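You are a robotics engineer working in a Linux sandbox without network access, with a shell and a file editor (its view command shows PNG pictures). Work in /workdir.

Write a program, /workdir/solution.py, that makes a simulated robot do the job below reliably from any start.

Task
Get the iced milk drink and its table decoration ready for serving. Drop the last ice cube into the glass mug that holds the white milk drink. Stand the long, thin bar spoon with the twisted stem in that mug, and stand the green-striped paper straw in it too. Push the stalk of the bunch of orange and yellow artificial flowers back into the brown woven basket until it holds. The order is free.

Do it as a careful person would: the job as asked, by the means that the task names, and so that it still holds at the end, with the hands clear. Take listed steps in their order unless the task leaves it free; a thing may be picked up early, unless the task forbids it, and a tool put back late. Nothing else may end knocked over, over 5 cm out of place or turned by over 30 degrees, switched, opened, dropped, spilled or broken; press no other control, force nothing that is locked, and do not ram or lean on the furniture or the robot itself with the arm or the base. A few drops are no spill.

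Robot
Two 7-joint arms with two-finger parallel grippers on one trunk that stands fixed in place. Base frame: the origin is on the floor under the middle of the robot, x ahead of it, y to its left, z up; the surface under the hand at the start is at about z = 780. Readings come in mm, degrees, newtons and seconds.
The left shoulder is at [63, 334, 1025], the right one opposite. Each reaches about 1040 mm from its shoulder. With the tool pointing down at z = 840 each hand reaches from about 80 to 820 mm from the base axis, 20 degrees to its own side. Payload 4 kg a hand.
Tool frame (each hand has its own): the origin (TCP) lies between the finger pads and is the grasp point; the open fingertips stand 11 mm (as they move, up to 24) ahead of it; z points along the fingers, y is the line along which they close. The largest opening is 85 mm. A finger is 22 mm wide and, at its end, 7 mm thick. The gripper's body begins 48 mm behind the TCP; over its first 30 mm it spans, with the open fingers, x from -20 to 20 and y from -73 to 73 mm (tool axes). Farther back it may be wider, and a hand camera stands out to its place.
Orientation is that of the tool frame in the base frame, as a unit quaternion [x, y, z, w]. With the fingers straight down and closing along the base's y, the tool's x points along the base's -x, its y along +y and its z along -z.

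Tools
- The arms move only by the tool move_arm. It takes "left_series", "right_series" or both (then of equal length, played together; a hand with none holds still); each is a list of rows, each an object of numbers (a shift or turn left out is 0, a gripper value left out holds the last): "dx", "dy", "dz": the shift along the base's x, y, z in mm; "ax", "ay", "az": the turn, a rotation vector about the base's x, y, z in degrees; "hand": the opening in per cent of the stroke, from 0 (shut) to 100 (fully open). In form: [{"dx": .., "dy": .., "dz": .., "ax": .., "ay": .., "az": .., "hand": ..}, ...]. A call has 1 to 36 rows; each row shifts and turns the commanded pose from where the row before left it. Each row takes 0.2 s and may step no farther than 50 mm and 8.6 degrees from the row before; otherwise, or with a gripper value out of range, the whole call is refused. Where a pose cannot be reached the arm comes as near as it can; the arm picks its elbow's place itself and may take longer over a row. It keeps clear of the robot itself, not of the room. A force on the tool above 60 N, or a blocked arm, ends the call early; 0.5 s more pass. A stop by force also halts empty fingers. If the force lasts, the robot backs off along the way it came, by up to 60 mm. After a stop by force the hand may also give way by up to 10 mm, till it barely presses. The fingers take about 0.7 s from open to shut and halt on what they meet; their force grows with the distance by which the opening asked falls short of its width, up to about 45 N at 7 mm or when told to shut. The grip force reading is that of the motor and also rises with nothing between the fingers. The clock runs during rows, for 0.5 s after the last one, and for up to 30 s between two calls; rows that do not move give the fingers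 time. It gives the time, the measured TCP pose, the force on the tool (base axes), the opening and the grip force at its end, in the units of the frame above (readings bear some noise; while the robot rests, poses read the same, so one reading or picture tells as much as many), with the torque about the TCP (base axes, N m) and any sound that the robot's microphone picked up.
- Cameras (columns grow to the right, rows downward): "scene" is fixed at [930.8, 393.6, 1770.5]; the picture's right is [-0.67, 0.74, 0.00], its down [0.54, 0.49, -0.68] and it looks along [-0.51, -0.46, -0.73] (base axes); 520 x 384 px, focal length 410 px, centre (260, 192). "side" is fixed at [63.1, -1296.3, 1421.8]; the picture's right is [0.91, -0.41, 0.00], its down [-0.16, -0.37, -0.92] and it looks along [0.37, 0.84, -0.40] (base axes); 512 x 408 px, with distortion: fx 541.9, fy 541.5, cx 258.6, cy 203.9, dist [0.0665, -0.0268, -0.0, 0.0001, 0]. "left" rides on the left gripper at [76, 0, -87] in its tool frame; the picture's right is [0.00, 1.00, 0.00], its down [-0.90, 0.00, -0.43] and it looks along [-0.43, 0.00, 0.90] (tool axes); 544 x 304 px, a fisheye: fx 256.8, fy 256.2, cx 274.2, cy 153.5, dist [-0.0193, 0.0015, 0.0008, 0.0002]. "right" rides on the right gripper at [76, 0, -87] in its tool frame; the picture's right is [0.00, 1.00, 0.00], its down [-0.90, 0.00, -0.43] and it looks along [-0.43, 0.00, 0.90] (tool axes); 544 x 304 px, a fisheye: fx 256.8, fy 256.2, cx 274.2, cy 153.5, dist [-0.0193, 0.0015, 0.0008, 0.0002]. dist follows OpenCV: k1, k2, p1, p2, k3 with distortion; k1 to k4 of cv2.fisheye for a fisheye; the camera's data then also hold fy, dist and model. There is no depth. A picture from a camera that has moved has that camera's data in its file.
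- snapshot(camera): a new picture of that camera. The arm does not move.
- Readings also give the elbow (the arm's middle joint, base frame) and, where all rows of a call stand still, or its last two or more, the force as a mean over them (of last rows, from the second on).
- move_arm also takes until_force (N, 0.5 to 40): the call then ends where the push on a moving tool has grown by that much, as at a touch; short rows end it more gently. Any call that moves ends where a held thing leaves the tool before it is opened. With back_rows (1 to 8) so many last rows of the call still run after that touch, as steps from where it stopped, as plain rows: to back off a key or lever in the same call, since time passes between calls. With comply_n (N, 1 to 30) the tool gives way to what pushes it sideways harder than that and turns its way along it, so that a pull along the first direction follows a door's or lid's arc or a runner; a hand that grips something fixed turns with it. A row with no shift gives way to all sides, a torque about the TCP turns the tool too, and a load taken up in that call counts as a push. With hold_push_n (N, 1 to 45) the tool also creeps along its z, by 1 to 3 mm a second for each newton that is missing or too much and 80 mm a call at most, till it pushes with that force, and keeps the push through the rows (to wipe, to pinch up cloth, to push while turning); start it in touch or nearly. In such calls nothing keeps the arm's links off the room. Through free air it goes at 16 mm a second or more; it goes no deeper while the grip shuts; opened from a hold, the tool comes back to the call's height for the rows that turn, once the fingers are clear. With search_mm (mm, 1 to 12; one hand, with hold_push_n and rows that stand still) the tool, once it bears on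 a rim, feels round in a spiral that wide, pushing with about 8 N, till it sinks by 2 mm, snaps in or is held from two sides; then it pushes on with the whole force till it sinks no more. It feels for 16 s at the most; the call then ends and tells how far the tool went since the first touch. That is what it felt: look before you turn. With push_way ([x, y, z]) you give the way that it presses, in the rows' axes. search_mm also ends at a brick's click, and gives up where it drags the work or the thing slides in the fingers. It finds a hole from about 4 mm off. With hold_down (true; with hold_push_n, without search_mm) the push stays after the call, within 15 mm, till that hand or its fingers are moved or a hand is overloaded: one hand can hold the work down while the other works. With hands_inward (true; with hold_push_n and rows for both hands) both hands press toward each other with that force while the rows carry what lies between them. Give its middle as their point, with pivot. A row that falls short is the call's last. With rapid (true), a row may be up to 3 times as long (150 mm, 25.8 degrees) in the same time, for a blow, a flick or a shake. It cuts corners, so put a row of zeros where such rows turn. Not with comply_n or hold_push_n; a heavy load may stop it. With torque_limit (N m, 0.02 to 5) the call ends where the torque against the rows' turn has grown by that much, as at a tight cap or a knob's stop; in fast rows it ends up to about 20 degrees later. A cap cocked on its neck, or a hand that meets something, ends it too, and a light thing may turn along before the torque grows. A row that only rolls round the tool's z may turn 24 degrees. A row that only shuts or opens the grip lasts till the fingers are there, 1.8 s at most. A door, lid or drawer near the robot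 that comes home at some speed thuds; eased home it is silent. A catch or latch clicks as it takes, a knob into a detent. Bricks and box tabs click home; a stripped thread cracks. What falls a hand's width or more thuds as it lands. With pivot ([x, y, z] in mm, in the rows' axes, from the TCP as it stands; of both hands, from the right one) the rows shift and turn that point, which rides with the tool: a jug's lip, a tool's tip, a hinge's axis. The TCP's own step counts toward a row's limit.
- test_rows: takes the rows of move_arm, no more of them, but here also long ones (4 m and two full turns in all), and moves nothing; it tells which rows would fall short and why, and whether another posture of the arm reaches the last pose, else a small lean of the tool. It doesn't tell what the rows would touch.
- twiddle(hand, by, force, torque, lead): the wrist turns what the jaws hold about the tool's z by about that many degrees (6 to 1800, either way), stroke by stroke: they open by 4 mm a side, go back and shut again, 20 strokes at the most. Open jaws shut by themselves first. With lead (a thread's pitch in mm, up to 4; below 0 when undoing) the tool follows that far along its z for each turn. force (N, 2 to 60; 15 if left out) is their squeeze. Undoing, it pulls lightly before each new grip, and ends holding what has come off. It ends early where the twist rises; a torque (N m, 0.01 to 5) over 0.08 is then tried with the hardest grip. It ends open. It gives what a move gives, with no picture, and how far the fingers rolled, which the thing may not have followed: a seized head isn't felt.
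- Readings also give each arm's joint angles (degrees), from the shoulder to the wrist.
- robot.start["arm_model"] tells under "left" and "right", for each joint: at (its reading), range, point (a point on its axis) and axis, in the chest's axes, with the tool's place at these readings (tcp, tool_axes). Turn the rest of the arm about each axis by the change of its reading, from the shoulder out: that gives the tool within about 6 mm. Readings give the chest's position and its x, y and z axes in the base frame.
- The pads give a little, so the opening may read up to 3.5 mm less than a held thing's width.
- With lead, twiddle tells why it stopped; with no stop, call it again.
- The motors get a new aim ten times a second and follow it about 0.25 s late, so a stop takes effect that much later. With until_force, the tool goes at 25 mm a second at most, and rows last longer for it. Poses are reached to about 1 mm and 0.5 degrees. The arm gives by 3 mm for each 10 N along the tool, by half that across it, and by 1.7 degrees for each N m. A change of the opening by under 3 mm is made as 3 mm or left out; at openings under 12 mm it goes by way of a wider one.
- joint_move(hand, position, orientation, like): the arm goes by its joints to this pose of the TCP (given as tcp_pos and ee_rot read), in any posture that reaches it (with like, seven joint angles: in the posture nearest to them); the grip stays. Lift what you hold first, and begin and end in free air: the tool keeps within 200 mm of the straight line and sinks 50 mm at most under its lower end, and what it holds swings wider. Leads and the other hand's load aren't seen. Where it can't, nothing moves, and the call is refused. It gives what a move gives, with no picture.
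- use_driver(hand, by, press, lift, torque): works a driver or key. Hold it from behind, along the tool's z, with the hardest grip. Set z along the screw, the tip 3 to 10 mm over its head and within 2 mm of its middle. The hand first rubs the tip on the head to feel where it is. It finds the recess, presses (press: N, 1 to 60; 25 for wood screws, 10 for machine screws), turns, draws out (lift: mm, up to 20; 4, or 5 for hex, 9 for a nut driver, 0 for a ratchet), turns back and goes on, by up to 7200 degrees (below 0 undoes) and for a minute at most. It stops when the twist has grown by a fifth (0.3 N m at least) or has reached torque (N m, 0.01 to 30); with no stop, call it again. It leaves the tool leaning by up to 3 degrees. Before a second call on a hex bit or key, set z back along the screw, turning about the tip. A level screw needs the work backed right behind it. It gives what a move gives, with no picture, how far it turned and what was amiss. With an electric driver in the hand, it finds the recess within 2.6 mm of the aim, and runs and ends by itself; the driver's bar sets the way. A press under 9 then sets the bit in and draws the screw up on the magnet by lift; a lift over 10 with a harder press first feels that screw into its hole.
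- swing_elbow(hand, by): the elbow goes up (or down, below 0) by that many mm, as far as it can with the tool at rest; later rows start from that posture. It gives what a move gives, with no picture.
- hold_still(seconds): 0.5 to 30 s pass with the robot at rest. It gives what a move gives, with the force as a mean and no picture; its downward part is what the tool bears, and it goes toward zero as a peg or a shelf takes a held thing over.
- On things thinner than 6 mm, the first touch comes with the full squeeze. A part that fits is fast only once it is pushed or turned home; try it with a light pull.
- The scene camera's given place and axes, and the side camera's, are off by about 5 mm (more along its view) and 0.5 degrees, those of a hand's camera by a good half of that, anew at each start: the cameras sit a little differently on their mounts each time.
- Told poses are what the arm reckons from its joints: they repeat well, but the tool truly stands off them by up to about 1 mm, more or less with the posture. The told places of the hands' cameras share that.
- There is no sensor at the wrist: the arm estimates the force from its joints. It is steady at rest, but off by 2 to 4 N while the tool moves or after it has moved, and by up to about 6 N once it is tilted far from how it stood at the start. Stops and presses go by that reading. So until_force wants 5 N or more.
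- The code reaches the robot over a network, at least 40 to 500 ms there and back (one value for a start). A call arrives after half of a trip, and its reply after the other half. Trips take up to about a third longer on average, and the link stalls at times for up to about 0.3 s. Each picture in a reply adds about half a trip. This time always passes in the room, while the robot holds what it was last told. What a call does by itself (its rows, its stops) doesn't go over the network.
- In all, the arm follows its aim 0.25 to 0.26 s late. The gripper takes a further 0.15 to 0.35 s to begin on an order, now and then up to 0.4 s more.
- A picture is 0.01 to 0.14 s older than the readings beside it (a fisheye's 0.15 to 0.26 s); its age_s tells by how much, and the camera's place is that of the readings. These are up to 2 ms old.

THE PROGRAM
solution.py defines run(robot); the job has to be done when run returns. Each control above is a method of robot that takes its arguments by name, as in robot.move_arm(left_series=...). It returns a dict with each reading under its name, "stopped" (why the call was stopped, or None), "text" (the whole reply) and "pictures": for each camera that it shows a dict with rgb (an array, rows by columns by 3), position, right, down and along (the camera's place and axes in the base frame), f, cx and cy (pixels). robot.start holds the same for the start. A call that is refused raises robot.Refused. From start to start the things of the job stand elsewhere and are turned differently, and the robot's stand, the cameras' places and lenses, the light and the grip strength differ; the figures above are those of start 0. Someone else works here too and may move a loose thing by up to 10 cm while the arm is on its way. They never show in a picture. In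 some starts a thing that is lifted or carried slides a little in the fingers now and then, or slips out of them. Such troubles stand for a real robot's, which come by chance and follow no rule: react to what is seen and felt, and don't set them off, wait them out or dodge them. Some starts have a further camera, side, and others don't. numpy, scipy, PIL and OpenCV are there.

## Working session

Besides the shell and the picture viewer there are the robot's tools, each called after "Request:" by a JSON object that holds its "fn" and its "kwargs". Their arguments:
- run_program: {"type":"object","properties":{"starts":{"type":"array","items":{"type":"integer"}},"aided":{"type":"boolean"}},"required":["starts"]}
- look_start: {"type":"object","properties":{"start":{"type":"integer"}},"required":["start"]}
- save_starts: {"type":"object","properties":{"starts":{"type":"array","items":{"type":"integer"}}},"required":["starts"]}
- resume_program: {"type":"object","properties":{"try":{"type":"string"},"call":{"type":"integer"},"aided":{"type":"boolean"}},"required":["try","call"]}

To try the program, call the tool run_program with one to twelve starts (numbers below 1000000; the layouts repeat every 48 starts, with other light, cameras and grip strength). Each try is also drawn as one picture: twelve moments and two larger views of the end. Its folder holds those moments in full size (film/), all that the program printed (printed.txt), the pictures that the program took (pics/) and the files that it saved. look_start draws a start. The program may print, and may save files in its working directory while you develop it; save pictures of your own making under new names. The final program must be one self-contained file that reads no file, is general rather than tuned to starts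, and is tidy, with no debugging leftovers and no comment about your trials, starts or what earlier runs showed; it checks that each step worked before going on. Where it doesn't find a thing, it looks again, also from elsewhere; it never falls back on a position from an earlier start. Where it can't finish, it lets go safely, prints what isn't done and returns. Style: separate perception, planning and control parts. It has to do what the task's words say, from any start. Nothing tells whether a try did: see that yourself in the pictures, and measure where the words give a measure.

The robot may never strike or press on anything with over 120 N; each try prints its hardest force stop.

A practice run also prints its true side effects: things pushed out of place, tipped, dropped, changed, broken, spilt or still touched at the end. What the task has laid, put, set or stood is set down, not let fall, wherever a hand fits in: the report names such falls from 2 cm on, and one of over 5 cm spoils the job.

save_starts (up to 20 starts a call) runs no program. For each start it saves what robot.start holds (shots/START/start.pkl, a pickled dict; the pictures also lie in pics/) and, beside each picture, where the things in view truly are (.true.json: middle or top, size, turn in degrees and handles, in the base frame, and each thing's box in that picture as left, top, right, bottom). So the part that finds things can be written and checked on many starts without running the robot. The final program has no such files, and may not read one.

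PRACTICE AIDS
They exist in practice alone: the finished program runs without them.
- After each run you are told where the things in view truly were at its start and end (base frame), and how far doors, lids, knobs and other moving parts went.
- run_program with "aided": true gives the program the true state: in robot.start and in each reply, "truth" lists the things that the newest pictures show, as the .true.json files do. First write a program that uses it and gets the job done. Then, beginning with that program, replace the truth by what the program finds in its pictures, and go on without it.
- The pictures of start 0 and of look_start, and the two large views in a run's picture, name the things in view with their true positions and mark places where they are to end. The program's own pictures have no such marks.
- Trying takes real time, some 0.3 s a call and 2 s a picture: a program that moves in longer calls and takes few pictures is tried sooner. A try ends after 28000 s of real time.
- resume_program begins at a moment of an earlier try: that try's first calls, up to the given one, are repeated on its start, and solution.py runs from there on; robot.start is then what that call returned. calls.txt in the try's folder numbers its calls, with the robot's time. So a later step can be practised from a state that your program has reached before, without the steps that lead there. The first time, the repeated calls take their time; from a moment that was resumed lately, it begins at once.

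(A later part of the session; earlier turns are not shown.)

```bash
cd /workdir; cat src/c_plan.py src/c_task.py
```

```text
# ======================================================================================
# Planning
# ======================================================================================

class Arm:
    """Kinematics of one arm; every method takes many postures at once."""

    def __init__(self, model, chest, chest_axes):
        self.at = np.radians(model["at"])
        self.low, self.high = np.array(model["range"]).T
        self.points = np.array(model["point"] + [model["tcp"]]) @ chest_axes + chest
        self.axes = unit(np.array(model["axis"]) @ chest_axes)
        self.tool = (np.array(model["tool_axes"]) @ chest_axes).T
        self.skews = [np.cross(np.eye(3), axis) for axis in self.axes]
        self.shoulder = self.points[1]

    def chain(self, q):
        """Places of the joints and the TCP, the joints' axes, and the tool's orientation."""
        q = np.radians(np.atleast_2d(q)) - self.at
        sines, versines = np.sin(q)[..., None, None], 1 - np.cos(q)[..., None, None]
        rotation, points, axes = np.eye(3), [np.tile(self.points[0], (len(q), 1))], []
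        for j, skew in enumerate(self.skews):
            rotation = rotation @ (np.eye(3) + sines[:, j] * skew + versines[:, j] * (skew @ skew))
            axes.append(rotation @ self.axes[j])
            points.append(points[-1] + rotation @ (self.points[j + 1] - self.points[j]))
        return np.stack(points, 1), np.stack(axes, 1), rotation @ self.tool

    def pose(self, q):
        points, _, tool = self.chain(q)
        return Pose(points[0, -1], tool[0])

    def solve(self, p, R, q, rounds, margin):
        """Least joint motion from each posture to its pose, and whether the pose was reached."""
        for i in range(rounds + 1):
            points, axes, tool = self.chain(q)
            twist = Rotation.from_matrix(R @ tool.transpose(0, 2, 1)).as_rotvec()
            miss = np.hstack([(p - points[:, -1]) / 300, twist])
            if i == rounds:
                return q, norm(miss) < 0.004
            jacobian_t = np.concatenate([np.cross(axes, points[:, -1:] - points[:, :-1]) / 300, axes], 2)
            damping = (1e-4 + 0.05 * norm(miss) ** 2)[:, None, None] * np.eye(6)
            step = jacobian_t @ np.linalg.solve(jacobian_t.transpose(0, 2, 1) @ jacobian_t + damping, miss[..., None])
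            q = np.clip(q + np.degrees(step[..., 0]), self.low + margin, self.high - margin)

    def slack(self, q):
        """Distance to the nearest joint limit, or to a straight elbow."""
        return np.minimum(np.minimum(q - self.low, self.high - q).min(-1), np.abs(q[..., 3]) - 8)


def hand_balls(opening):
    """Balls (x, y, z, radius in tool axes) that cover the hand, its camera and the wrist."""
    side = opening / 2
    pairs = [(0, side + 3, 11, 12), (0, side + 6, -10, 14), (0, side + 12, -32, 22), (0, side / 3 + 41, -64, 23),
             (58, 28, -160, 24)]
    singles = [(0, 0, -80, 40), (0, 0, -120, 44), (0, 0, -165, 48), (0, 0, -215, 48), (0, 0, -265, 48),
               (84, 0, -100, 23), (55, 0, -118, 16), (-42, 0, -105, 27)]
    return np.array(pairs + [(x, -y, z, r) for x, y, z, r in pairs] + singles, float)


def rod_balls(a, b, radius):
    """Balls along the line from a to b."""
    count = max(2, math.ceil(norm(np.subtract(b, a)) / max(radius, 15)) + 1)
    return np.column_stack([np.linspace(a, b, count), np.full(count, radius)])


def carried(balls, pose):
    return np.column_stack([pose.to_room(balls[:, :3]), balls[:, 3]])


def clearance(balls, others):
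    return (norm(balls[:, None, :3] - others[:, :3]) - balls[:, None, 3] - others[:, 3]).min()


@dataclass
class Room:
    """What one arm has to keep clear of, and what it carries. Only a cruising arm keeps clear of its target."""
    other_arm: np.ndarray
    things: np.ndarray
    target: np.ndarray
    load: np.ndarray
    opening: float


class Planner:
    """Chooses postures and finds ways between them."""

    CRUISE = TABLE + 160
    UNSEEN = TABLE + 80
    STAND = TABLE - 35
    CEILING = TABLE + 680
    FARTHEST = 1060.0
    LINK_RADIUS = 55.0
    POST_RADIUS = 35.0
    WEIGHTS = np.array([1.0, 1.0, 0.7, 0.7, 0.6, 0.6, 0.5])

    def __init__(self, start):
        chest, axes = np.array(start["chest position"]), np.array(start["chest axes"])
        self.arms = {hand: Arm(start["arm_model"][hand], chest, axes) for hand in HANDS}
        self.random = np.random.default_rng(0)

    def balls(self, hand, q, opening=85.0, load=NOTHING):
        """Centres and radii of the balls of the links, the hand and the load, and how many are of the links."""
        points, _, tool = self.arms[hand].chain(q)
        shoulder, elbow, wrist = points[:, 1:2], points[:, 3:4], points[:, 5:6]
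        links = np.concatenate([shoulder + (elbow - shoulder) * np.linspace(0, 1, 7)[:, None],
                                elbow + (wrist - elbow) * np.linspace(0.2, 1, 5)[:, None]], 1)
        local = np.vstack([hand_balls(opening), load])
        held = local[:, :3] @ tool.transpose(0, 2, 1) + points[:, -1:]
        radii = np.concatenate([np.full(links.shape[1], self.LINK_RADIUS), local[:, 3]])
        return np.concatenate([links, held], 1), radii, links.shape[1]

    def column(self, hand):
        shoulder = self.arms[hand].shoulder
        return rod_balls(at_height(shoulder, self.STAND), shoulder, self.LINK_RADIUS)

    def whole_arm(self, hand, q, opening=85.0, load=NOTHING):
        centres, radii, _ = self.balls(hand, q, opening, load)
        return np.vstack([np.column_stack([centres[0], radii]), self.column(hand)])

    def gap(self, hand, q, room, cruising):
        """Least free space of each posture; only a cruising hand has to stay above all that stands on the table."""
        centres, radii, links = self.balls(hand, q, room.opening, room.load)
        lowest, over_table = centres[..., 2] - radii, centres[..., 0] + radii > 200
        floor = np.full(len(radii), self.CRUISE if cruising else self.UNSEEN)
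        if not cruising:
            floor[links:] = np.where(np.vstack([hand_balls(0), room.load])[:, 2] > -200, -np.inf, self.UNSEEN - 20)

        def apart(part, balls):
            if not len(balls):
                return np.full(len(centres), np.inf)
            offsets = centres[:, part, None] - balls[..., :3]
            return (norm(offsets) - radii[part, None] - balls[..., 3]).min((1, 2))

        upper_arm = np.concatenate([centres[:, None, :6], np.full((len(centres), 1, 6, 1), self.LINK_RADIUS)], -1)
        return np.min([(lowest - np.where(over_table, floor, self.STAND + 20)).min(1),
                       self.CEILING - centres[:, links, 2],
                       (self.FARTHEST - centres[..., 0] - radii).min(1) + (0 if cruising else 100),
                       (norm(centres[..., :2]) - radii - self.POST_RADIUS).min(1) - 25,
                       apart(slice(None), room.other_arm) - (30 if cruising else 5),
                       (apart(slice(None), np.vstack([room.things, room.target])) if cruising
                        else apart(slice(len(radii) - len(room.load)), room.things) / 2),
                       apart(slice(links - 2, None), self.column(hand)) - 20,
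                       apart(slice(links, None), upper_arm) - 15], 0)

    def follow(self, hand, q, paths, room):
        """Least joint slack and least free space when each posture is led along its list of poses by rows."""
        arm, length = self.arms[hand], max(map(len, paths))
        slack, gap = arm.slack(q), np.full(len(q), np.inf)
        for i in range(length):
            poses = [path[min(i, len(path) - 1)] for path in paths]
            q, reached = arm.solve(np.array([s.p for s in poses]), np.array([s.R for s in poses]), q, 4, 0)
            slack = np.where(reached, np.minimum(slack, arm.slack(q)), -1)
            gap = np.minimum(gap, self.gap(hand, q, room, False))
        return q, slack, gap

    def choose(self, hand, q_now, options, room, tries=600):
        """Ranks (option, posture) pairs. An option is (cost, poses): the arm cruises to the first pose and goes
        through the others by rows."""
        if not options:
            return []
        arm = self.arms[hand]
        each = max(6, tries // len(options))
        index = np.repeat(np.arange(len(options)), each)
        seeds = self.random.uniform(arm.low + 15, arm.high - 15, (len(index), 7))
        seeds[::each] = q_now
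        seeds[1::each] = q_now + self.random.normal(0, 25, (len(options), 7))
        first = [poses[0] for _, poses in options]
        q, reached = arm.solve(np.array([s.p for s in first])[index], np.array([s.R for s in first])[index],
                               seeds, 30, 4)
        q, index = q[reached], index[reached]
        if len(q):
            clear = self.gap(hand, q, room, True) > 0
            q, index = q[clear], index[clear]
        if not len(q):
            return []
        paths = {i: self.rows_of(options[i][1]) for i in set(index)}
        _, slack, gap = self.follow(hand, q, [paths[i] for i in index], room)
        elbow = arm.chain(q)[0][:, 3, 2]
        cost = (np.array([options[i][0] for i in index]) + 0.25 * norm((q - q_now) * self.WEIGHTS)
                + 4 * np.maximum(0, 18 - slack) + 3 * np.maximum(0, 25 - gap) + 0.1 * np.maximum(0, 1200 - elbow))
        return [(index[k], q[k], cost[k]) for k in np.argsort(cost) if slack[k] > 2 and gap[k] > 0]

    @staticmethod
    def rows_of(poses):
        return poses[:1] + [step for a, b in zip(poses, poses[1:]) for step in a.steps_to(b, 30, 8)]

    def route(self, hand, start, goal, room):
        """Postures between which the joints can turn evenly without touching anything, or None."""
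        arm = self.arms[hand]
        least = min(0.0, self.gap(hand, start, room, True)[0] - 1)

        def free(a, b):
            count = int(np.abs(b - a).max() / 3) + 2
            return self.gap(hand, np.linspace(a, b, count), room, True).min() >= least

        if free(start, goal):
            return [start, goal]
        trees = [[start], [goal]]
        parents = [[None], [None]]

        def grow(side, target):
            near = int(np.argmin(norm((np.array(trees[side]) - target) * self.WEIGHTS)))
            way = target - trees[side][near]
            new = trees[side][near] + way * min(1, 40 / max(norm(way), 1e-6))
            if not free(trees[side][near], new):
                return None
            trees[side].append(new)
            parents[side].append(near)
            return new

        def branch(side):
            nodes, i = [], len(trees[side]) - 1
            while i is not None:
                nodes.append(trees[side][i])
                i = parents[side][i]
            return nodes

        for i in range(400):
            target = start + (goal - start) * self.random.random() + self.random.normal(0, 20 + i / 5, 7)
            new = grow(i % 2, np.clip(target, arm.low + 5, arm.high - 5))
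            met = new
            while met is not None:
                met = grow(1 - i % 2, new)
                if met is not None and np.allclose(met, new):
                    return self.shortened(branch(0)[::-1] + branch(1)[1:], free)
        return None

    @staticmethod
    def shortened(path, free):
        short, i = [path[0]], 0
        while i < len(path) - 1:
            i = next(j for j in range(len(path) - 1, i, -1) if j == i + 1 or free(path[i], path[j]))
            short.append(path[i])
        return short

    def hops(self, hand, path):
        """Cuts a route into pieces over which the tool stays near its straight line."""
        arm, cut = self.arms[hand], []

        def split(a, b):
            track = arm.chain(np.linspace(a, b, 9))[0][:, -1]
            if np.abs(b - a).max() > 60 or norm(track - np.linspace(track[0], track[-1], 9)).max() > 35:
                split(a, (a + b) / 2)
                split((a + b) / 2, b)
            else:
                cut.append(b)

        for a, b in zip(path, path[1:]):
            split(a, b)
        return cut


@dataclass
class Hold:
    """How a part is taken: the opening on the way in, the widths that tell it is held, its depth along the fingers,
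    and whether a look from close by improves the aim (blooms right before the lens do not)."""
    opening: float
    widths: tuple
    depth: float
    look_closely: bool = True


HOLDS = {"ice": Hold(38, (18, 36), 14), "bunch": Hold(22, (5, 12), 19, False), "crown": Hold(44, (15, 26), 17),
         "spoon": Hold(28, (2, 9), 21.3), "straw": Hold(28, (3.5, 8), 21.3)}
STICK_HOLD = {"straw": 168.0, "spoon": 212.0}
STALK_HOLD, STALK_SLANT, STALK_LEAN, STALK_RAISED = 39.0, 15.0, 10.0, 4.0
LIFT = 200.0


def side_of(hand):
    return 1 if hand == "left" else -1


def shape_of(name, pose):
    """Balls that cover a thing."""
    if name == "mug":
        balls = np.array([[0, 0, -35, 57], [0, 0, -95, 57], [72, 0, -35, 24], [72, 0, -70, 24]], float)
    elif name == "basket":
        balls = np.column_stack([ring(25, 0, 8), np.full(8, 32)])
    elif name == "bunch":
        balls = BLOOMS + [0, 0, 0, 3]
    elif name in STICK_LENGTH:
        balls = rod_balls([0, 0, 0], [0, 0, STICK_LENGTH[name]], 8)
        balls[:, 3] += stands(pose) * balls[:, 2] / 20
    else:
        balls = np.array([[0, 0, 0, 15]], float)
    return carried(balls, pose)


def rest_poses(hand):
    place = np.array([330, 500 * side_of(hand), TABLE + 370])
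    return [(0, [Pose(place, frame(-UP, heading(azimuth)))]) for azimuth in range(0, 360, 90)]


def survey_poses(hand):
    """Poses from which one hand's camera sees its half of the table, each turned another way."""
    side = side_of(hand)
    spots = [(430, 380, 450, 75), (760, 260, 450, 0), (430, 160, 450, -75), (450, 290, 310, 180)]
    eyes = [(np.array([x, y * side, TABLE + height]), heading(top * side)) for x, y, height, top in spots]
    return [Pose.looking(eye, eye - UP, top) for eye, top in eyes]


def search_spots(last_seen):
    """Where to look for a thing: where it was last, then all over the table, the nearest spots first."""
    spots = list(Sheet(WORKTOP[0] + 130, WORKTOP[1] - 200, 220).at(TABLE).reshape(-1, 3))
    if last_seen is None:
        return spots
    return [at_height(last_seen, TABLE)] + sorted(spots, key=lambda spot: norm(spot - last_seen))


def watch_poses(target, azimuths, rises, distance, rolls=(0, 90, 180, 270)):
    """Options that aim a hand's camera at the target; the first of the rises is the best."""
    options = []
    for azimuth, rise, roll in itertools.product(azimuths, rises, rolls):
        out = heading(azimuth, rise)
        pose = Pose.looking(target + out * distance, target, turn(out, roll) @ heading(azimuth, rise + 90))
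        options.append((abs(rise - rises[0]), [pose]))
    return options


def ice_grasps(ice):
    """Options (hover, near, grip, lifted) that take the cube by two faces, best by those away from the bowl's wall."""
    options = []
    for quarter, tilt, top in itertools.product(range(4), (0, 12, 24, 34), (1, -1)):
        azimuth = azimuth_of(ice.R[:, 0]) + 90 * quarter
        R = frame(heading(azimuth, tilt - 90), top * heading(azimuth))
        grip = Pose.placing([0, 0, HOLDS["ice"].depth], ice.p + UP * (3 + tilt / 12), R)
        near = grip.shifted(-grip.z * 60)
        options.append((tilt + 150 * (quarter % 2), [near.shifted(UP * 135), near, grip, grip.shifted(UP * LIFT)]))
    return options


def ice_drops(held, mug):
    """Options (hover, release) that hold the cube a little below the mug's rim."""
    options = []
    for azimuth, tilt in itertools.product(range(0, 360, 30), (0, 8, -8)):
        R = frame(heading(azimuth, tilt - 90), heading(azimuth))
        options.append((2 * abs(tilt), [Pose.placing(held.p, mug.p + UP * height, R) for height in (85, -25)]))
    return options


def reversed_stick(name, stick):
    return Pose(stick.to_room([0, 0, STICK_LENGTH[name]]), stick.R * [1, -1, -1])


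def stick_grasps(name, stick):
    """Options (hover, near, grip, lifted) that pinch a lying stick near its upper end."""
    options = []
    for end in [stick] + ([reversed_stick(name, stick)] if name == "straw" else []):
        spot = end.to_room([0, 0, STICK_HOLD[name]])
        for top, tilt, roll in itertools.product((1, -1), (0, 10, -10), (0, 5, -5, 10, -10)):
            R = frame(-UP, top * end.z) @ turn([0, 1, 0], tilt) @ turn([1, 0, 0], roll)
            grip = Pose.placing([0, 0, HOLDS[name].depth], spot + UP * (abs(tilt) / 6 + roll ** 2 / 60), R)
            options.append((35 * (1 - top) + 12 * abs(tilt) + 10 * abs(roll),
                            [grip.shifted(UP * height) for height in (LIFT, 55, 0, LIFT)]))
    return options


def leaning(held, azimuth, lean):
    """The tool's orientation that lets a held rod lean so far to azimuth, away from the hand."""
    return frame(heading(azimuth, 90 - lean), heading(azimuth)) @ frame(held.z, UP).T


def stick_entries(name, held, shoulder, mug, neighbour):
    """Options (hover, in the mouth, on the bottom, back, away) that stand a held stick in the mug, leaning away from
    the hand. The spoon goes in the middle; the straw goes beside it and leans the same way, so they do not cross."""
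    lean, behind, asides = {"spoon": (22, 22, (0,)), "straw": (17, 15, (20, -20))}[name]
    best = azimuth_of(neighbour.z) if neighbour else azimuth_of(mug.p - shoulder) + 45
    options = []
    for extra, aside in itertools.product(range(-96, 97, 12), asides):
        spots = [(-5, 0.8 * aside, 45), (3 - behind, aside, -60), (-behind, aside, MUG_FLOOR + 1 - MUG_RIM)]
        feet = Pose(mug.p, turn(UP, best + extra)).to_room(spots)
        poses = [Pose.placing(held.p, foot, leaning(held, best + extra, lean)) for foot in feet]
        back = poses[-1].shifted(-poses[-1].z * 75)
        options.append((abs(extra) * (3 if neighbour else 1), poses + [back, Pose(at_height(back.p, TABLE + 340), back.R)]))
    return options


def stalk_grasps(bunch):
    """Options (hover, near, grip, lifted) that take the stalk crosswise, with the camera toward the blooms: best
    where the hand is clear of them, and the camera sees past them to the stalk's tip."""
    options = []
    for around in range(-180, 180, 10):
        out = heading(around)
        R = frame(-turn(np.cross(out, UP), STALK_SLANT) @ out, UP)
        grip = Pose.placing([0, 0, HOLDS["bunch"].depth], UP * STALK_HOLD, R)
        near = grip.shifted(43 * out - 25 * UP)
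        hand = clearance(carried(hand_balls(HOLDS["bunch"].opening), grip), BLOOMS)
        sight = clearance(rod_balls(grip.to_room(CAMERA_AT), out * 10, 0), BLOOMS)
        grip, near = bunch * grip, bunch * near
        if grip.z[2] < -0.45:
            cost = 12 * max(0, 5 - hand) + 20 * np.clip(10 - sight, 0, 5) + 20 * (1 + grip.z[2])
            options.append((cost, [near.shifted(UP * 160), near, grip, grip.shifted(UP * LIFT)]))
    return options


def stalk_entry(hole, held, azimuth, ahead, height, lean=STALK_LEAN):
    """The pose that holds the stalk, leaning to azimuth, with its tip so far ahead of and above the hole."""
    return Pose.placing(held.p, hole + heading(azimuth) * ahead + UP * height, leaning(held, azimuth, lean))


def stalk_exit(pose):
    """The way (back, away) of a hand that has let go of the stalk: out from under the blooms, then up."""
    back = pose.shifted(-pose.z * 130 + UP * 10)
    return [back, back.shifted(UP * 140)]


def stalk_entries(held, shoulder, basket):
    """Options (hover, close, in, raised, back, away) that bring the stalk to the basket, leaning away from the arm."""
    toward, options = azimuth_of(basket.p - shoulder), []
    for extra in range(-45, 46, 5):
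        spots = ((-20, 125), (8, 24), (3, -10), (3, -5.5, STALK_RAISED))
        poses = [stalk_entry(basket.p, held, toward + extra, *spot) for spot in spots]
        options.append((3 * abs(extra + 20), poses + stalk_exit(poses[-1])))
    return options


def crown_grasps(hold, bunch):
    """Options (hover, near, pinch) that take the topmost berry ball of a bunch that stands: best from above, and with
    the fingers closing across the row of high blooms in which it stands."""
    row, options = bunch.R @ heading(CROWN_ROW), []
    for azimuth, pitch in itertools.product(range(-180, 180, 12), (88, 70, 55, 45, 36)):
        R = frame(heading(azimuth, -pitch), heading(azimuth, 90 - pitch))
        pinch = Pose.placing([-3 * R[2, 0], 0, hold.depth], bunch.to_room(CROWN), R)
        askew = max(0, abs(angle_between(R[:, 1], row) - 90) - 25)
        options.append(((88 - pitch) / 2 + 1.2 * askew,
                        [pinch.shifted(-pinch.z * 90 + UP * 25), pinch.shifted(-pinch.z * 50), pinch]))
    return options


def put_backs(name, origin, held):
    """Options (hover, slant, down, back, away) that set a held thing down where it was taken from. They come in
    slantwise from its far end, so that the table turns it back if it has swung down between the pads."""
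    middle, options = middle_of(name, origin), []
    for yaw in range(-180, 180, 30) if name == "bunch" else (0,):
        down = (origin.turned(turn(UP, yaw), middle) * held.inverse()).shifted(UP)
        far = 0.6 * at_height(middle - down.p, 0)
        back = down.shifted(-down.z * 60 - 0.7 * far)
        if down.z[2] < -0.3:
            options.append((abs(yaw), [down.shifted(UP * LIFT + far), down.shifted(UP * 55 + far), down, back,
                                       back.shifted(UP * 140)]))
    return options
```

```bash
cd /workdir; cat src/d_control.py; sed -n 1,250p src/e_job.py
```

```text
# ======================================================================================
# Control
# ======================================================================================

class Robot:
    """Moves the arms and the fingers, takes pictures and keeps the latest readings."""

    STROKE = 85.0

    def __init__(self, robot):
        self.robot = robot
        self.reading = robot.start
        self.planner = Planner(robot.start)
        self.aim = {hand: self.pose(hand) for hand in HANDS}
        self.sounds = ""
        self.mounting = {hand: Mounting() for hand in HANDS}

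    def pose(self, hand):
        rotation = Rotation.from_quat(self.reading[hand + "_ee_rot"]).as_matrix()
        return Pose(np.array(self.reading[hand + "_tcp_pos"]), rotation)

    def joints(self, hand):
        return np.array(self.reading[hand + "_joint angles"])

    def width(self, hand):
        return self.reading[hand + "_width"]

    def squeeze(self, hand):
        return self.reading[hand + "_grip_force"]

    def push(self, hand):
        """The force with which the hand presses down."""
        return self.reading[hand + "_wrist_force"][2]

    def holds(self, hand, hold):
        return hold.widths[0] < self.width(hand) < hold.widths[1] and self.squeeze(hand) > 1.5

    def settle(self):
        self.reading = self.robot.hold_still(seconds=0.5)

    def view(self, hand, tag=""):
        self.settle()
        reply = self.robot.snapshot(camera=hand)
        view = View(reply["pictures"][hand], self.pose(hand), self.width(hand), self.mounting[hand])
        record(self, view, reply, hand, tag)  # DEV
        return view

    def take(self, hand, reply):
        """Keeps the readings of a call that moved a hand; gives the reason if it was stopped."""
        self.reading = reply
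        self.sounds += "".join(line for line in reply["text"].splitlines() if line.startswith("heard"))
        if reply["stopped"]:
            self.aim[hand] = self.pose(hand)
        return reply["stopped"]

    def send(self, hand, rows, **options):
        reply = self.robot.move_arm(**{hand + "_series": rows}, **options)
        trace("rows", hand, len(rows), options, reply)  # DEV
        return self.take(hand, reply)

    def feel(self, hand, *goals, step=30.0, **options):
        """Leads the tool through the poses by rows; gives the reason if it was stopped."""
        poses = [self.aim[hand]]
        for goal in goals:
            poses += poses[-1].steps_to(goal, step, min(8.0, step / 3))
        rows = []
        for a, b in zip(poses, poses[1:]):
            values = np.concatenate([b.p - a.p, Rotation.from_matrix(b.R @ a.R.T).as_rotvec(degrees=True)])
            rows.append(dict(zip(("dx", "dy", "dz", "ax", "ay", "az"), map(float, values))))
        for first in range(0, len(rows), 36):
            stopped = self.send(hand, rows[first:first + 36], **options)
            if stopped:
                return stopped
        self.aim[hand] = poses[-1]
        return None

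    def move(self, hand, *goals, **options):
        """Leads the tool through the poses by rows, where nothing should be in its way."""
        stopped = self.feel(hand, *goals, **options)
        if stopped:
            raise Trouble(f"the {hand} hand was {stopped}")
        if norm(self.pose(hand).p - self.aim[hand].p) > 18:
            raise Trouble(f"the {hand} hand falls short of where it is sent")

    def leave(self, hand, *goals, step=15.0):
        """Leads the tool out of a narrow place, and goes on if a thing slips from it on the way."""
        for goal in goals:
            if self.feel(hand, goal, step=step):
                self.feel(hand, goal, step=step)

    @contextmanager
    def venture(self, hand, *way_out):
        """However the block ends, the hand leaves by these poses."""
        try:
            yield
        finally:
            self.leave(hand, *way_out)

    def grip(self, hand, opening):
        rows = [{"hand": float(np.clip(100 * opening / self.STROKE, 0, 100))}]
        if self.send(hand, rows):
            self.send(hand, rows)

    def grip_gently(self, hand, width):
        """Takes a thin-walled thing. The fingers land up to a millimetre off what is asked, so they are asked for
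        just under its width, and anew until they bear on it."""
        for under in np.linspace(0.3, 0.7, 14):
            self.grip(hand, width - under)
            if self.squeeze(hand) >= 3.5:
                return
            self.grip(hand, width + 8)

    def hop(self, hand, q):
        """Goes to a nearby posture by the joints, or by rows where that is refused; tells whether it got there."""
        goal = self.planner.arms[hand].pose(q)
        try:
            reply = self.robot.joint_move(hand=hand, position=goal.p.tolist(), like=q.tolist(),
                                          orientation=Rotation.from_matrix(goal.R).as_quat().tolist())
        except self.robot.Refused:
            trace("refused")  # DEV
            self.move(hand, goal)
        else:
            trace("hop", hand, "", "", reply)  # DEV
            self.aim[hand] = goal
            if self.take(hand, reply):
                raise Trouble(f"the {hand} hand was {reply['stopped']}")
        return np.abs(self.joints(hand) - q).max() < 20 and norm(self.pose(hand).p - goal.p) < 10

    def travel(self, hand, options, things, target, loads):
        """Cruises to the first pose of the best option that can be reached, and gives that option's poses."""
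        other = other_hand(hand)
        other_arm = self.planner.whole_arm(other, self.joints(other), self.width(other), loads.get(other, NOTHING))
        room = Room(other_arm, things, target, loads.get(hand, NOTHING), self.width(hand))
        for tries in (600, 1200, 2400):
            ranked = self.planner.choose(hand, self.joints(hand), options, room, tries)
            trace("ranked", hand, len(options), [(int(i), round(c)) for i, _, c in ranked[:4]])  # DEV
            for index, posture, _ in ranked[:5]:
                path = self.planner.route(hand, self.joints(hand), posture, room)
                if path is None:
                    continue
                if all(self.hop(hand, q) for q in self.planner.hops(hand, path)):
                    return options[index][1]
                break
        raise Unreachable(f"the {hand} arm finds no way to where it is needed")


@dataclass
class Burden:
    """A thing in a hand: its name, the way it is held, its pose in the hand now and when the fingers shut on it."""
    name: str
    hold: Hold
    pose: Pose
    first_pose: Pose
    first_view: View = None


def is_slight(change, point, limit):
    """Whether a change of pose shifts a point by less than the limit, and turns it little."""
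    return norm(change.to_room(point) - point) < limit and Rotation.from_matrix(change.R).magnitude() < math.radians(15)


class Worker:
    """Knows where the things are and which hand holds what; looks for things, takes them up and sets them down."""

    def __init__(self, robot):
        self.bot = Robot(robot)
        self.places = {}
        self.last_seen = {}
        self.origins = {}
        self.burdens = {}

    def travel(self, hand, options, target=None, extra=NOTHING):
        """Takes the hand to the first pose of the best option; the later poses may come close to the target."""
        shapes = {name: shape_of(name, pose) for name, pose in self.places.items()}
        shape = shapes.pop(target, NOTHING)
        loads = {h: shape_of(b.name, b.pose) for h, b in self.burdens.items() if b.name not in self.places}
        return self.bot.travel(hand, options, np.vstack([extra, *shapes.values()]), shape, loads)

    def rest(self, hand):
        options = rest_poses(hand)
        if norm(self.bot.pose(hand).p - options[0][1][0].p) > 20:
            self.travel(hand, options)

    def survey(self):
        """Looks over the whole table with both hands' cameras, calibrates these and notes what they show."""
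        for hand in HANDS:
            self.bot.grip(hand, Robot.STROKE)
            self.rest(hand)
        views = {hand: [] for hand in HANDS}
        for hand in HANDS:
            for pose in survey_poses(hand):
                with suppress(Unreachable):
                    self.travel(hand, [(0, [pose])])
                    views[hand].append(self.bot.view(hand, "survey"))
            self.rest(hand)
            calibrate(views[hand])
        for name in FINDERS:
            self.note(name, views["left"] + views["right"])

    def note(self, name, views, around=None):
        """Looks for a thing in the views, where it was or else around a spot, and notes and gives its pose."""
        expected = self.places.get(name)
        self.forget(name)
        found = FINDERS[name](views, middle_of(name, expected) if expected else around, expected)
        judged(name, views, found)  # DEV
        if found:
            self.places[name] = found
        return found

    def forget(self, name):
        if name in self.places:
            self.last_seen[name] = middle_of(name, self.places.pop(name))

    def look(self, hand, name, tag=""):
        """Finds a thing anew from where the hand is; gives how it has moved since."""
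        before = self.places[name]
        if not self.note(name, [self.bot.view(hand, tag + " " + name)]):
            raise Trouble(f"the {name} is not seen where it was")
        return self.places[name] * before.inverse()

    def views_of(self, spot, distance, rises=(70, 80, 60)):
        """Two views of a spot from different sides, by the empty hand that is nearest to it."""
        hand = min(HANDS, key=lambda h: (h in self.burdens, norm(spot - self.bot.planner.arms[h].shoulder)))
        self.rest(other_hand(hand))
        self.bot.grip(hand, Robot.STROKE)
        views, azimuths = [], np.arange(0, 360, 45) + self.bot.planner.random.uniform(0, 45)
        with suppress(Unreachable):
            for _ in range(2):
                self.travel(hand, watch_poses(spot, azimuths, rises, distance))
                views.append(self.bot.view(hand, "inspect"))
                azimuths = azimuth_of(views[0].eye.p - spot) + np.arange(90, 271, 30)
        return views

    def whereabouts(self, name):
        """The pose of a thing; if that is not known, the table is searched for it."""
        for spot in search_spots(self.last_seen.get(name)):
            if name not in self.places:
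                views = self.views_of(spot + UP * 90, 300)
                if views:
                    self.note(name, views, spot)
        if name not in self.places:
            raise Missing(f"the {name} is nowhere to be seen")
        return self.places[name]

    def approach(self, hand, name, options_for, opening=None):
        """Takes the hand to the first pose of an option, following the thing, and gives the option's poses."""
        for _ in range(4):
            options = options_for(self.whereabouts(name))
            if opening:
                self.bot.grip(hand, opening)
            poses = self.travel(hand, options, name)
            change = self.look(hand, name, "hover")
            if is_slight(change, poses[-1].p, 20):
                return [change * pose for pose in poses]
        raise Trouble(f"the {name} does not stay in one place")

    def seize(self, hand, name, hold, options_for):
        """Shuts the fingers on a thing and gives the pose in which they did; else the hand backs out again."""
        bot = self.bot
        hover, near, grip, *_ = self.approach(hand, name, options_for, hold.opening)
        way_out = [hover]
        try:
            bot.move(hand, hover, near, step=25)
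            before, change = self.places[name], self.look(hand, name, "near")
            if not is_slight(change, grip.p, 12):
                raise Trouble(f"the {name} has been moved")
            if hold.look_closely:
                near, grip = change * near, change * grip
            else:
                self.places[name] = before
            way_out = [near, hover]
            bot.move(hand, near)
            if bot.feel(hand, grip, step=5, until_force=12) and norm(bot.pose(hand).p - grip.p) > 3:
                raise Trouble(f"the fingers meet something on their way to the {name}")
            bot.view(hand, "at " + name)  # DEV
            if name == "straw":
                bot.grip_gently(hand, STRAW_WIDTH)
            else:
                bot.grip(hand, 0)
            if not bot.holds(hand, hold):
                raise Trouble(f"the fingers stand at {bot.width(hand):.0f} mm and do not hold the {name}")
        except Trouble:
            bot.grip(hand, hold.opening)
            bot.leave(hand, *way_out)
            raise
        return grip

    def pick(self, hand, name, options_for):
        """Takes a thing up, unless the hand has it already."""
        if hand not in self.burdens:
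            self.whereabouts(name)
            self.rest(other_hand(hand))
            grip = self.seize(hand, name, HOLDS[name], options_for)
            origin = self.places.pop(name)
            if name == "straw" and origin.to_tool(grip.p)[2] < STICK_LENGTH[name] / 2:
                origin = reversed_stick(name, origin)
            self.origins[name], held = origin, grip.inverse() * origin
            self.burdens[hand] = Burden(name, HOLDS[name], held, held, self.bot.view(hand, "shut " + name))
            self.bot.leave(hand, grip.shifted(UP * LIFT), step=12)
            self.bot.view(hand, "up " + name)  # DEV
        self.make_sure(hand)

    def make_sure(self, hand):
        if not self.bot.holds(hand, self.burdens[hand].hold):
            raise Trouble(f"the {self.burdens[hand].name} has slipped out of the {hand} hand")

    def let_go(self, hand, opening):
        burden = self.burdens.pop(hand)
        self.last_seen[burden.name] = middle_of(burden.name, self.bot.pose(hand) * burden.pose)
        self.bot.grip(hand, opening)

    def take_stock(self):
        """Finds out which hand has lost what it held."""
        self.bot.settle()
        for hand, burden in list(self.burdens.items()):
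            if not self.bot.holds(hand, burden.hold):
                self.let_go(hand, burden.hold.opening)

    def put_back(self):
        """Sets what the hands hold down where it was taken from."""
        bot = self.bot
        for hand, burden in list(self.burdens.items()):
            self.rest(other_hand(hand))
            options = put_backs(burden.name, self.origins[burden.name], burden.first_pose)
            _, slant, down, back, away = self.travel(hand, options)
            with bot.venture(hand, back, away):
                bot.feel(hand, slant, step=12, until_force=12) or bot.feel(hand, down, step=5, until_force=12)
                bot.view(hand, "put back")  # DEV
                self.let_go(hand, burden.hold.opening)


# ======================================================================================
# The job
# ======================================================================================

class Job(Worker):
    """Carries out the four steps, checks each, and tries again where one has failed."""

    ATTEMPTS = 7
    STEPS = {"ice": "drop the ice cube into the mug", "bunch": "push the flowers into the basket",
             "spoon": "stand the bar spoon in the mug", "straw": "stand the straw in the mug"}

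    def __init__(self, robot):
        super().__init__(robot)
        self.done = set()
        self.pressed_home = False

    def run(self):
        try:
            self.survey()
            for name in self.STEPS:
                self.carry_out(name)
            for hand in HANDS:
                self.rest(hand)
        except Trouble as trouble:
            print(f"Giving up: {trouble}")
        undone = [text for name, text in self.STEPS.items() if name not in self.done]
        print("Not done: " + "; ".join(undone) if undone else "The drink and its decoration are ready.")

    def carry_out(self, name):
        """Tries a step till its thing is seen where it belongs. The hands are empty afterwards."""
        step = {"ice": self.serve_ice, "bunch": self.plant_bunch}.get(name, partial(self.stand_stick, name))
        try:
            for _ in range(self.ATTEMPTS):
                self.attempt(name, step)
                self.attempt(name, partial(self.check, name))
                if name in self.done:
                    return
        except Missing as missing:
            print(f"{name}: {missing}")
        self.put_back()

    def attempt(self, name, action):
        try:
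            action()
        except Missing:
            raise
        except Trouble as trouble:
            print(f"{name}: {trouble}")
            trace("TROUBLE", trouble)  # DEV
            self.take_stock()

    def check(self, name):
        """Once a thing has left the hands and is not known to lie on the table, looks whether it is in its place."""
        place = self.places.get(name)
        if self.burdens or (place and (name == "ice" or not stands(place))):
            return
        if name == "bunch":
            if place and self.is_in_basket():
                self.done.add(name)
        elif name in self.last_seen and norm((self.last_seen[name] - self.whereabouts("mug").p)[:2]) < 200:
            if any(self.is_in_mug(name) for _ in range(2)):
                self.done.add(name)
            else:
                self.forget(name)
```

```bash
cd /workdir; sed -n 250,500p src/e_job.py; cat dev/devtools.py
```

```text
    def inspect_mug(self, distance=330):
        """Finds the mug anew, and the sticks that have been stood in it; gives the views that show them."""
        views = self.views_of(self.whereabouts("mug").p, distance)
        if not (views and self.note("mug", views)):
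            raise Trouble("the mug is not seen where it was")
        for name in self.done.intersection(STICK_LENGTH):
            self.note_standing(name, views)
        return views

    def note_standing(self, name, views):
        found = standing_stick(name, views, self.places["mug"], self.places.get(name))
        judged(name, views, found)  # DEV
        if found:
            self.places[name] = found
        return found

    def is_in_mug(self, name):
        if name == "ice":
            return floating_ice(self.inspect_mug(240), self.places["mug"])
        return self.note_standing(name, self.inspect_mug())

    def is_in_basket(self):
        """Whether the bunch has been pressed home, and stands upright and deep in the foam."""
        views = self.views_of(self.places["bunch"].to_room(BUNCH_MIDDLE), 280, (55, 65, 75))
        bunch = views and self.note("bunch", views)
        return bunch and self.pressed_home and bunch.p[2] < FOAM_LEVEL - 30 and angle_between(bunch.z, UP) < 10

    # The ice cube ---------------------------------------------------------------------------

    def serve_ice(self, hand="right"):
        bot = self.bot
        self.pick(hand, "ice", ice_grasps)
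        self.whereabouts("mug")
        self.rest(other_hand(hand))
        hover, release = self.approach(hand, "mug", partial(ice_drops, self.burdens[hand].pose))
        with bot.venture(hand, hover):
            bot.move(hand, hover)
            bot.move(hand, release, step=5, until_force=8)
            bot.view(hand, "release ice")  # DEV
            self.let_go(hand, bot.width(hand) + 9)

    # The spoon and the straw ----------------------------------------------------------------

    def stand_stick(self, name, hand="right", watcher="left"):
        """One hand holds the stick over the mug; the other one's camera tells how the two stand to each other."""
        bot = self.bot
        self.pick(hand, name, partial(stick_grasps, name))
        hover, mouth, bottom, back, away = self.aim_stick(hand, watcher)
        try:
            bot.move(hand, hover, step=15)
            bot.move(hand, mouth, step=5, until_force=6)
            self.confirm_mug(bot.view(watcher, "mouth " + name))
            bot.feel(hand, bottom, step=5, until_force=5)
            self.make_sure(hand)
            if bot.pose(hand).p[2] > bottom.p[2] + 30:
                raise Trouble(f"the {name} is stopped above the mug's bottom")
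        except Trouble:
            bot.leave(hand, hover)
            raise
        bot.view(watcher, "bottom " + name)  # DEV
        self.places[name] = bot.pose(hand) * self.burdens[hand].pose
        self.let_go(hand, 40)
        bot.view(watcher, "released " + name)  # DEV
        bot.leave(hand, back, away)
        bot.view(watcher, "left " + name)  # DEV

    def aim_stick(self, hand, watcher):
        """Brings the held stick over the mug and finds how it sits in the fingers; gives the poses that stand it."""
        bot, burden = self.bot, self.burdens[hand]
        for _ in range(3):
            if "mug" not in self.places:
                self.inspect_mug()
            mug, held, shoulder = self.places["mug"], burden.pose, bot.planner.arms[hand].shoulder
            neighbour = self.places["spoon"] if "spoon" in self.done else None
            self.rest(watcher)
            poses = self.travel(hand, stick_entries(burden.name, held, shoulder, mug, neighbour), "mug")
            seen = self.watch_stick(hand, watcher, poses)
            self.make_sure(hand)
            if not seen:
                self.put_back()
                raise Trouble(f"the {burden.name} is not seen in the {hand} hand")
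            burden.pose = bot.pose(hand).inverse() * seen
            if angle_between(burden.pose.z, held.z) < 8:
                return [(pose * held * burden.pose.inverse()).shifted(self.places["mug"].p - mug.p) for pose in poses]
        raise Trouble(f"the {burden.name} keeps turning between the fingers")

    def watch_stick(self, hand, watcher, poses):
        """Looks at the mug and the held stick from the side, clear of the hand's poses; gives the stick's pose."""
        bot, burden = self.bot, self.burdens[hand]
        swept = np.vstack([carried(hand_balls(burden.hold.opening) + [0, 0, 0, 15], pose) for pose in poses])
        bot.grip(watcher, Robot.STROKE)
        for sides, rises in (((90, 75, 105), (45, 35, 55)), ((55, 125), (55, 45, 35)), ((70, 110), (30, 40, 60))):
            azimuths = [azimuth_of(poses[0].z) + sign * side for sign in (1, -1) for side in sides]
            options = watch_poses(self.places["mug"].p + UP * 50, azimuths, rises, 320, (0, 90, 270))
            with suppress(Unreachable):
                self.travel(watcher, options, extra=swept)
                view = bot.view(watcher, "watch " + burden.name)
                self.confirm_mug(view)
                seen = held_stick(burden.name, view, bot.pose(hand) * burden.pose, STICK_HOLD[burden.name])
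                judged(burden.name, [view], seen)  # DEV
                if seen:
                    return seen
        return None

    def confirm_mug(self, view):
        before = self.places["mug"]
        if not self.note("mug", [view]) or norm(self.places["mug"].p - before.p) > 15:
            self.forget("mug")
            raise Trouble("the mug is not seen where it was")

    # The bunch ------------------------------------------------------------------------------

    def plant_bunch(self, holder="left", presser="right"):
        """One hand sets the stalk's tip into the hole. Its fingers cannot follow the stalk past the basket's rim,
        so the other hand takes the bunch over at the top and presses it home."""
        bot = self.bot
        self.put_back()
        if stands(self.whereabouts("bunch")):
            self.rest(holder)
            self.take_crown(presser)
            self.press_home(presser)
            return
        self.pick(holder, "bunch", stalk_grasps)
        self.confirm_hold(holder, bot.view(holder, "held bunch"))
        hover, hole = self.aim_stalk(holder, presser)
        try:
            self.thread_stalk(holder, hole)
            self.take_crown(presser)
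        except Trouble:
            self.forget("bunch")
            self.rest(presser)
            bot.leave(holder, bot.aim[holder].shifted(UP * 30), hover)
            raise
        self.let_go(holder, HOLDS["bunch"].opening)
        back, away = stalk_exit(bot.aim[holder])
        bot.leave(holder, back)
        bot.view(holder, "backed")  # DEV
        with bot.venture(holder, away):
            self.press_home(presser)

    def confirm_hold(self, hand, view):
        self.make_sure(hand)
        if not sits_as_before(self.burdens[hand].first_view, view):
            raise Trouble("the bunch has turned between the fingers")

    def aim_stalk(self, hand, helper):
        """Brings the stalk over the basket; gives the hand's pose there and the hole's."""
        bot, held = self.bot, self.burdens[hand].pose
        inspected = False
        for _ in range(4):
            basket = self.whereabouts("basket")
            self.rest(helper)
            hover = self.travel(hand, stalk_entries(held, bot.planner.arms[hand].shoulder, basket), "basket")[0]
            view = bot.view(hand, "hover hole")
            self.confirm_hold(hand, view)
            hole = hole_in_slit(view, basket)
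            judged("basket", [view], hole)  # DEV
            if hole or inspected:
                return hover, hole or basket
            found = self.note("basket", self.views_of(basket.p, 300))
            inspected = found and norm(found.p - basket.p) < 8
        raise Trouble("the basket does not stay in one place")

    def thread_stalk(self, hand, hole):
        """Sets the leaning stalk's tip on the near edge of the hole and slides it forward, so that it drops in.
        If it does not, it slides back, as it has dragged the light basket along, and starts from another spot."""
        bot, held = self.bot, self.burdens[hand].pose
        azimuth = azimuth_of((bot.aim[hand] * held).z)

        def entry(ahead, height, lean=STALK_LEAN):
            return stalk_entry(hole.p, held, azimuth, ahead, height, lean)

        bot.move(hand, entry(0, 45), step=15)
        for start in (-3.5, 1, -8, 5.5, -12.5):
            bot.move(hand, entry(8, 24), step=8, until_force=10)
            view = bot.view(hand, "slit 15")
            self.confirm_hold(hand, view)
            seen = hole_in_slit(view, hole)
            judged("basket", [view], seen)  # DEV
            hole = self.places["basket"] = seen or hole
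            bot.move(hand, entry(start, 6), step=6)
            bot.move(hand, entry(start, -4), step=2)
            bot.move(hand, entry(start + 7, -4), step=1)
            bot.move(hand, entry(start + 6, -9), step=2)
            bot.view(hand, "entered")  # DEV
            bot.settle()
            trace("short", round(bot.pose(hand).p[2] - bot.aim[hand].p[2], 1), bot.reading["left_wrist_force"])  # DEV
            if bot.pose(hand).p[2] < bot.aim[hand].p[2] + 3.5:
                bot.move(hand, entry(start + 6, -5.5, STALK_RAISED), step=3)
                bot.view(hand, "handover")  # DEV
                self.places["bunch"] = bot.pose(hand) * held
                return
            bot.move(hand, entry(start + 6, -4), entry(start, -4), entry(start, 8), step=2)
        raise Trouble("the stalk does not find the hole")

    def take_crown(self, hand):
        """Pinches the topmost berry ball of the bunch whose stalk is in the hole."""
        bunch = self.places["bunch"]
        for tries_left, higher in ((2, 0), (1, 2.5), (0, -2.5)):
            hold = replace(HOLDS["crown"], depth=HOLDS["crown"].depth + higher)
            try:
                pinch = self.seize(hand, "bunch", hold, partial(crown_grasps, hold))
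            except Trouble as trouble:
                if not tries_left or isinstance(trouble, Unreachable):
                    raise
                print(f"bunch: {trouble}")
                self.places["bunch"] = bunch
            else:
                self.bot.view(hand, "shut crown")  # DEV
                held = pinch.inverse() * self.places.pop("bunch")
                self.burdens[hand] = Burden("bunch", hold, held, held)
                return

    def press_home(self, hand):
        """Sets the bunch upright, lets the stalk slide down the hole and presses till it snaps in."""
        bot, held = self.bot, self.burdens[hand].pose
        bunch = bot.aim[hand] * held
        upright = bot.aim[hand].turned(swing(bunch.z, UP), bunch.p)
        home = upright.shifted(UP * (FOAM_LEVEL - 40 - bunch.p[2]))
        bot.feel(hand, upright, step=5) or bot.feel(hand, home.shifted(-UP * 10), step=5, until_force=8)
        trace("slid to", round(bot.pose(hand).p[2] - home.p[2], 1))  # DEV
        if bot.holds(hand, HOLDS["crown"]) and bot.pose(hand).p[2] > home.p[2] + 22:
            bot.leave(hand, upright.shifted(UP * 140))
            raise Trouble("the stalk does not slide down the hole")
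        for _ in range(7):
            self.pressed_home = "snap" in bot.sounds or bot.push(hand) > 48
            if self.pressed_home or not bot.holds(hand, HOLDS["crown"]):
                break
            bot.feel(hand, bot.aim[hand].shifted(-UP * 10), step=3)
        trace("pressed to", round(bot.pose(hand).p[2] - home.p[2], 1), self.pressed_home, bot.push(hand))  # DEV
        bot.leave(hand, bot.pose(hand).shifted(UP), step=10)
        self.places["bunch"] = home * held
        self.let_go(hand, HOLDS["crown"].opening - 10)
        back = bot.aim[hand].shifted(-bot.aim[hand].z * 60)
        bot.leave(hand, back, back.shifted(UP * 80), step=10)


def run(robot):
    try:  # DEV
        Job(robot).run()
    finally:  # DEV
        save_log()  # DEV
import pickle, time, os
LOG=[]; TRACE=open('trace.txt','w') if not os.getcwd().endswith('workdir') else open('/dev/null','w')
def trace(*a):
    if a and isinstance(a[-1],dict) and 'clock' in a[-1]:
        r=a[-1]; h=a[1]
        extra=[l for l in r['text'].split('\n') if not l.startswith(('left_','right_','chest','clock','left joints','right joints'))]
        print(f"[{r['clock']:.1f}]",*[x for x in a[:-1] if x not in ('',{})],'p',r[h+'_tcp_pos'],'q',[round(x) for x in r[h+'_joint angles']],'F',r[h+'_wrist_force'],'w',r[h+'_width'],r[h+'_grip_force'],*extra,file=TRACE)
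    else: print('   ',*a,file=TRACE)
    TRACE.flush()
def truth(r):
    T={}
    for x in r.get('truth',[]):
        if 'centre' in x: T[x['name']]=x
        else: T[x['name']+'_top']=x
    return T
def record(bot,view,reply,hand,tag):
    view.truth=truth(reply); bot.last=view; trace('view',len(LOG),hand,tag)
    LOG.append(dict(tag=tag,hand=hand,picture=reply['pictures'][hand],tool=(view.tool.p,view.tool.R),opening=view.opening,truth=view.truth,mount=bot.mounting[hand].error.copy(),
       reading={k:v for k,v in bot.reading.items() if k not in ('text','truth','pictures')}))
def save_log(): pickle.dump(LOG,open('log.pkl','wb'))
def variant():
    n=int(open('/workdir/tmp/variant').read()); open('/workdir/tmp/variant','w').write(str(n+1)); return n
NAMES={'ice':'ice cube','mug':'glass mug_top','basket':'woven flower basket','bunch':'artificial flower bunch','straw':'paper straw','spoon':'bar spoon','bowl':'glass ice bowl'}
FC=np.array([11.2,10.8,75.])
def flower_near(t,guess):
    """pose of the bunch that agrees with centre, yaw, tilt, nearest to the guess"""
    def pose(x): return Rotation.from_rotvec(x).as_matrix()@guess.R
    def res(x):
        R=pose(x); ax=R@turn(UP,102.5)[:,0]
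        return np.r_[(azimuth_of(ax)-t['yaw']+180)%360-180,angle_between(R[:,2],UP)-t['tilt'],np.degrees(x)*.2]
    R=pose(optimize.least_squares(res,np.zeros(3)+1e-4).x)
    return Pose(np.array(t['centre'])-R@FC,R)
def flower_rest(t):
    c=np.array(t['centre']); best=None
    for up in np.arange(-180,180,1.):
        a=heading(0,90-t['tilt']); u0=unit(UP-a*(UP@a)); u=turn(a,-up)@u0; F=np.column_stack([u,np.cross(a,u),a])
        x=turn(a,102.5)@u; y=np.cross(a,x); ext=(133*abs(x[2])+173*abs(y[2])+150*a[2])/2
        e=abs(784+(F@FC)[2]-c[2])+0.3*abs(ext-(t['foot_top_z'][1]-c[2]))+(0 if -70<up<15 else .7)
        if best is None or e<best[0]: best=(e,up,turn(UP,t['yaw']-azimuth_of(x))@F)
    return Pose(c-best[2]@FC,best[2])
def true_pose(name,T,near=None):
    t=T.get(NAMES[name])
    if t is None: return None
    if name=='mug': return Pose(at_height(t['top'],MUG_RIM))
    c=np.array(t['centre'],float)
    if name=='basket': return Pose(at_height(c,FOAM_LEVEL))
    if name=='bowl': return Pose(at_height(c,BOWL_RIM))
    if name=='ice':
        y=t['yaw']
        if near is not None: y0=azimuth_of(near.R[:,0]); y=y0+(y-y0+45)%90-45
        return Pose(c,turn(UP,y))
    if name=='bunch':
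        if c[2]>875 and near is not None: return flower_near(t,near)
        return flower_rest(t)
    d=-heading(t['yaw'])
    if name=='straw' and near is not None and d@near.z<0: d=-d
    return Pose(at_height(c,783)-d*STICK_LENGTH[name]/2,frame(d,UP))
def true_find(name,views,near):
    for v in views[::-1]:
        p=true_pose(name,v.truth,near)
        if p is not None: return p
    if name=='mug' and near is not None: print('mug not in truth'); return near
def judged(name,views,found):
    fits=getattr(best_fit,'fits',[]); s=' '.join('%.2f'%f[0] for f in fits[:6]); e=''
    t=next((v.truth[NAMES[name]] for v in views[::-1] if NAMES[name] in getattr(v,'truth',{})),None)
    if t is not None:
        c=np.array(t['top'] if name=='mug' else t['centre'],float)
        if found: e=(found.to_room(FC) if name=='bunch' else middle_of(name,found))-c; e='err '+str(np.round(e[:2] if name in('mug','basket') else e,1))+(' BIG' if norm(e[:2])>7 else '')
        else: e='true '+str(c)
    trace('FOUND' if found else 'NOTFOUND',name,found and np.round(middle_of(name,found)),e,'scores',s)
    if LOG: LOG[-1].setdefault('found',[]).append((name,len(views),found and (found.p,found.R)))
```

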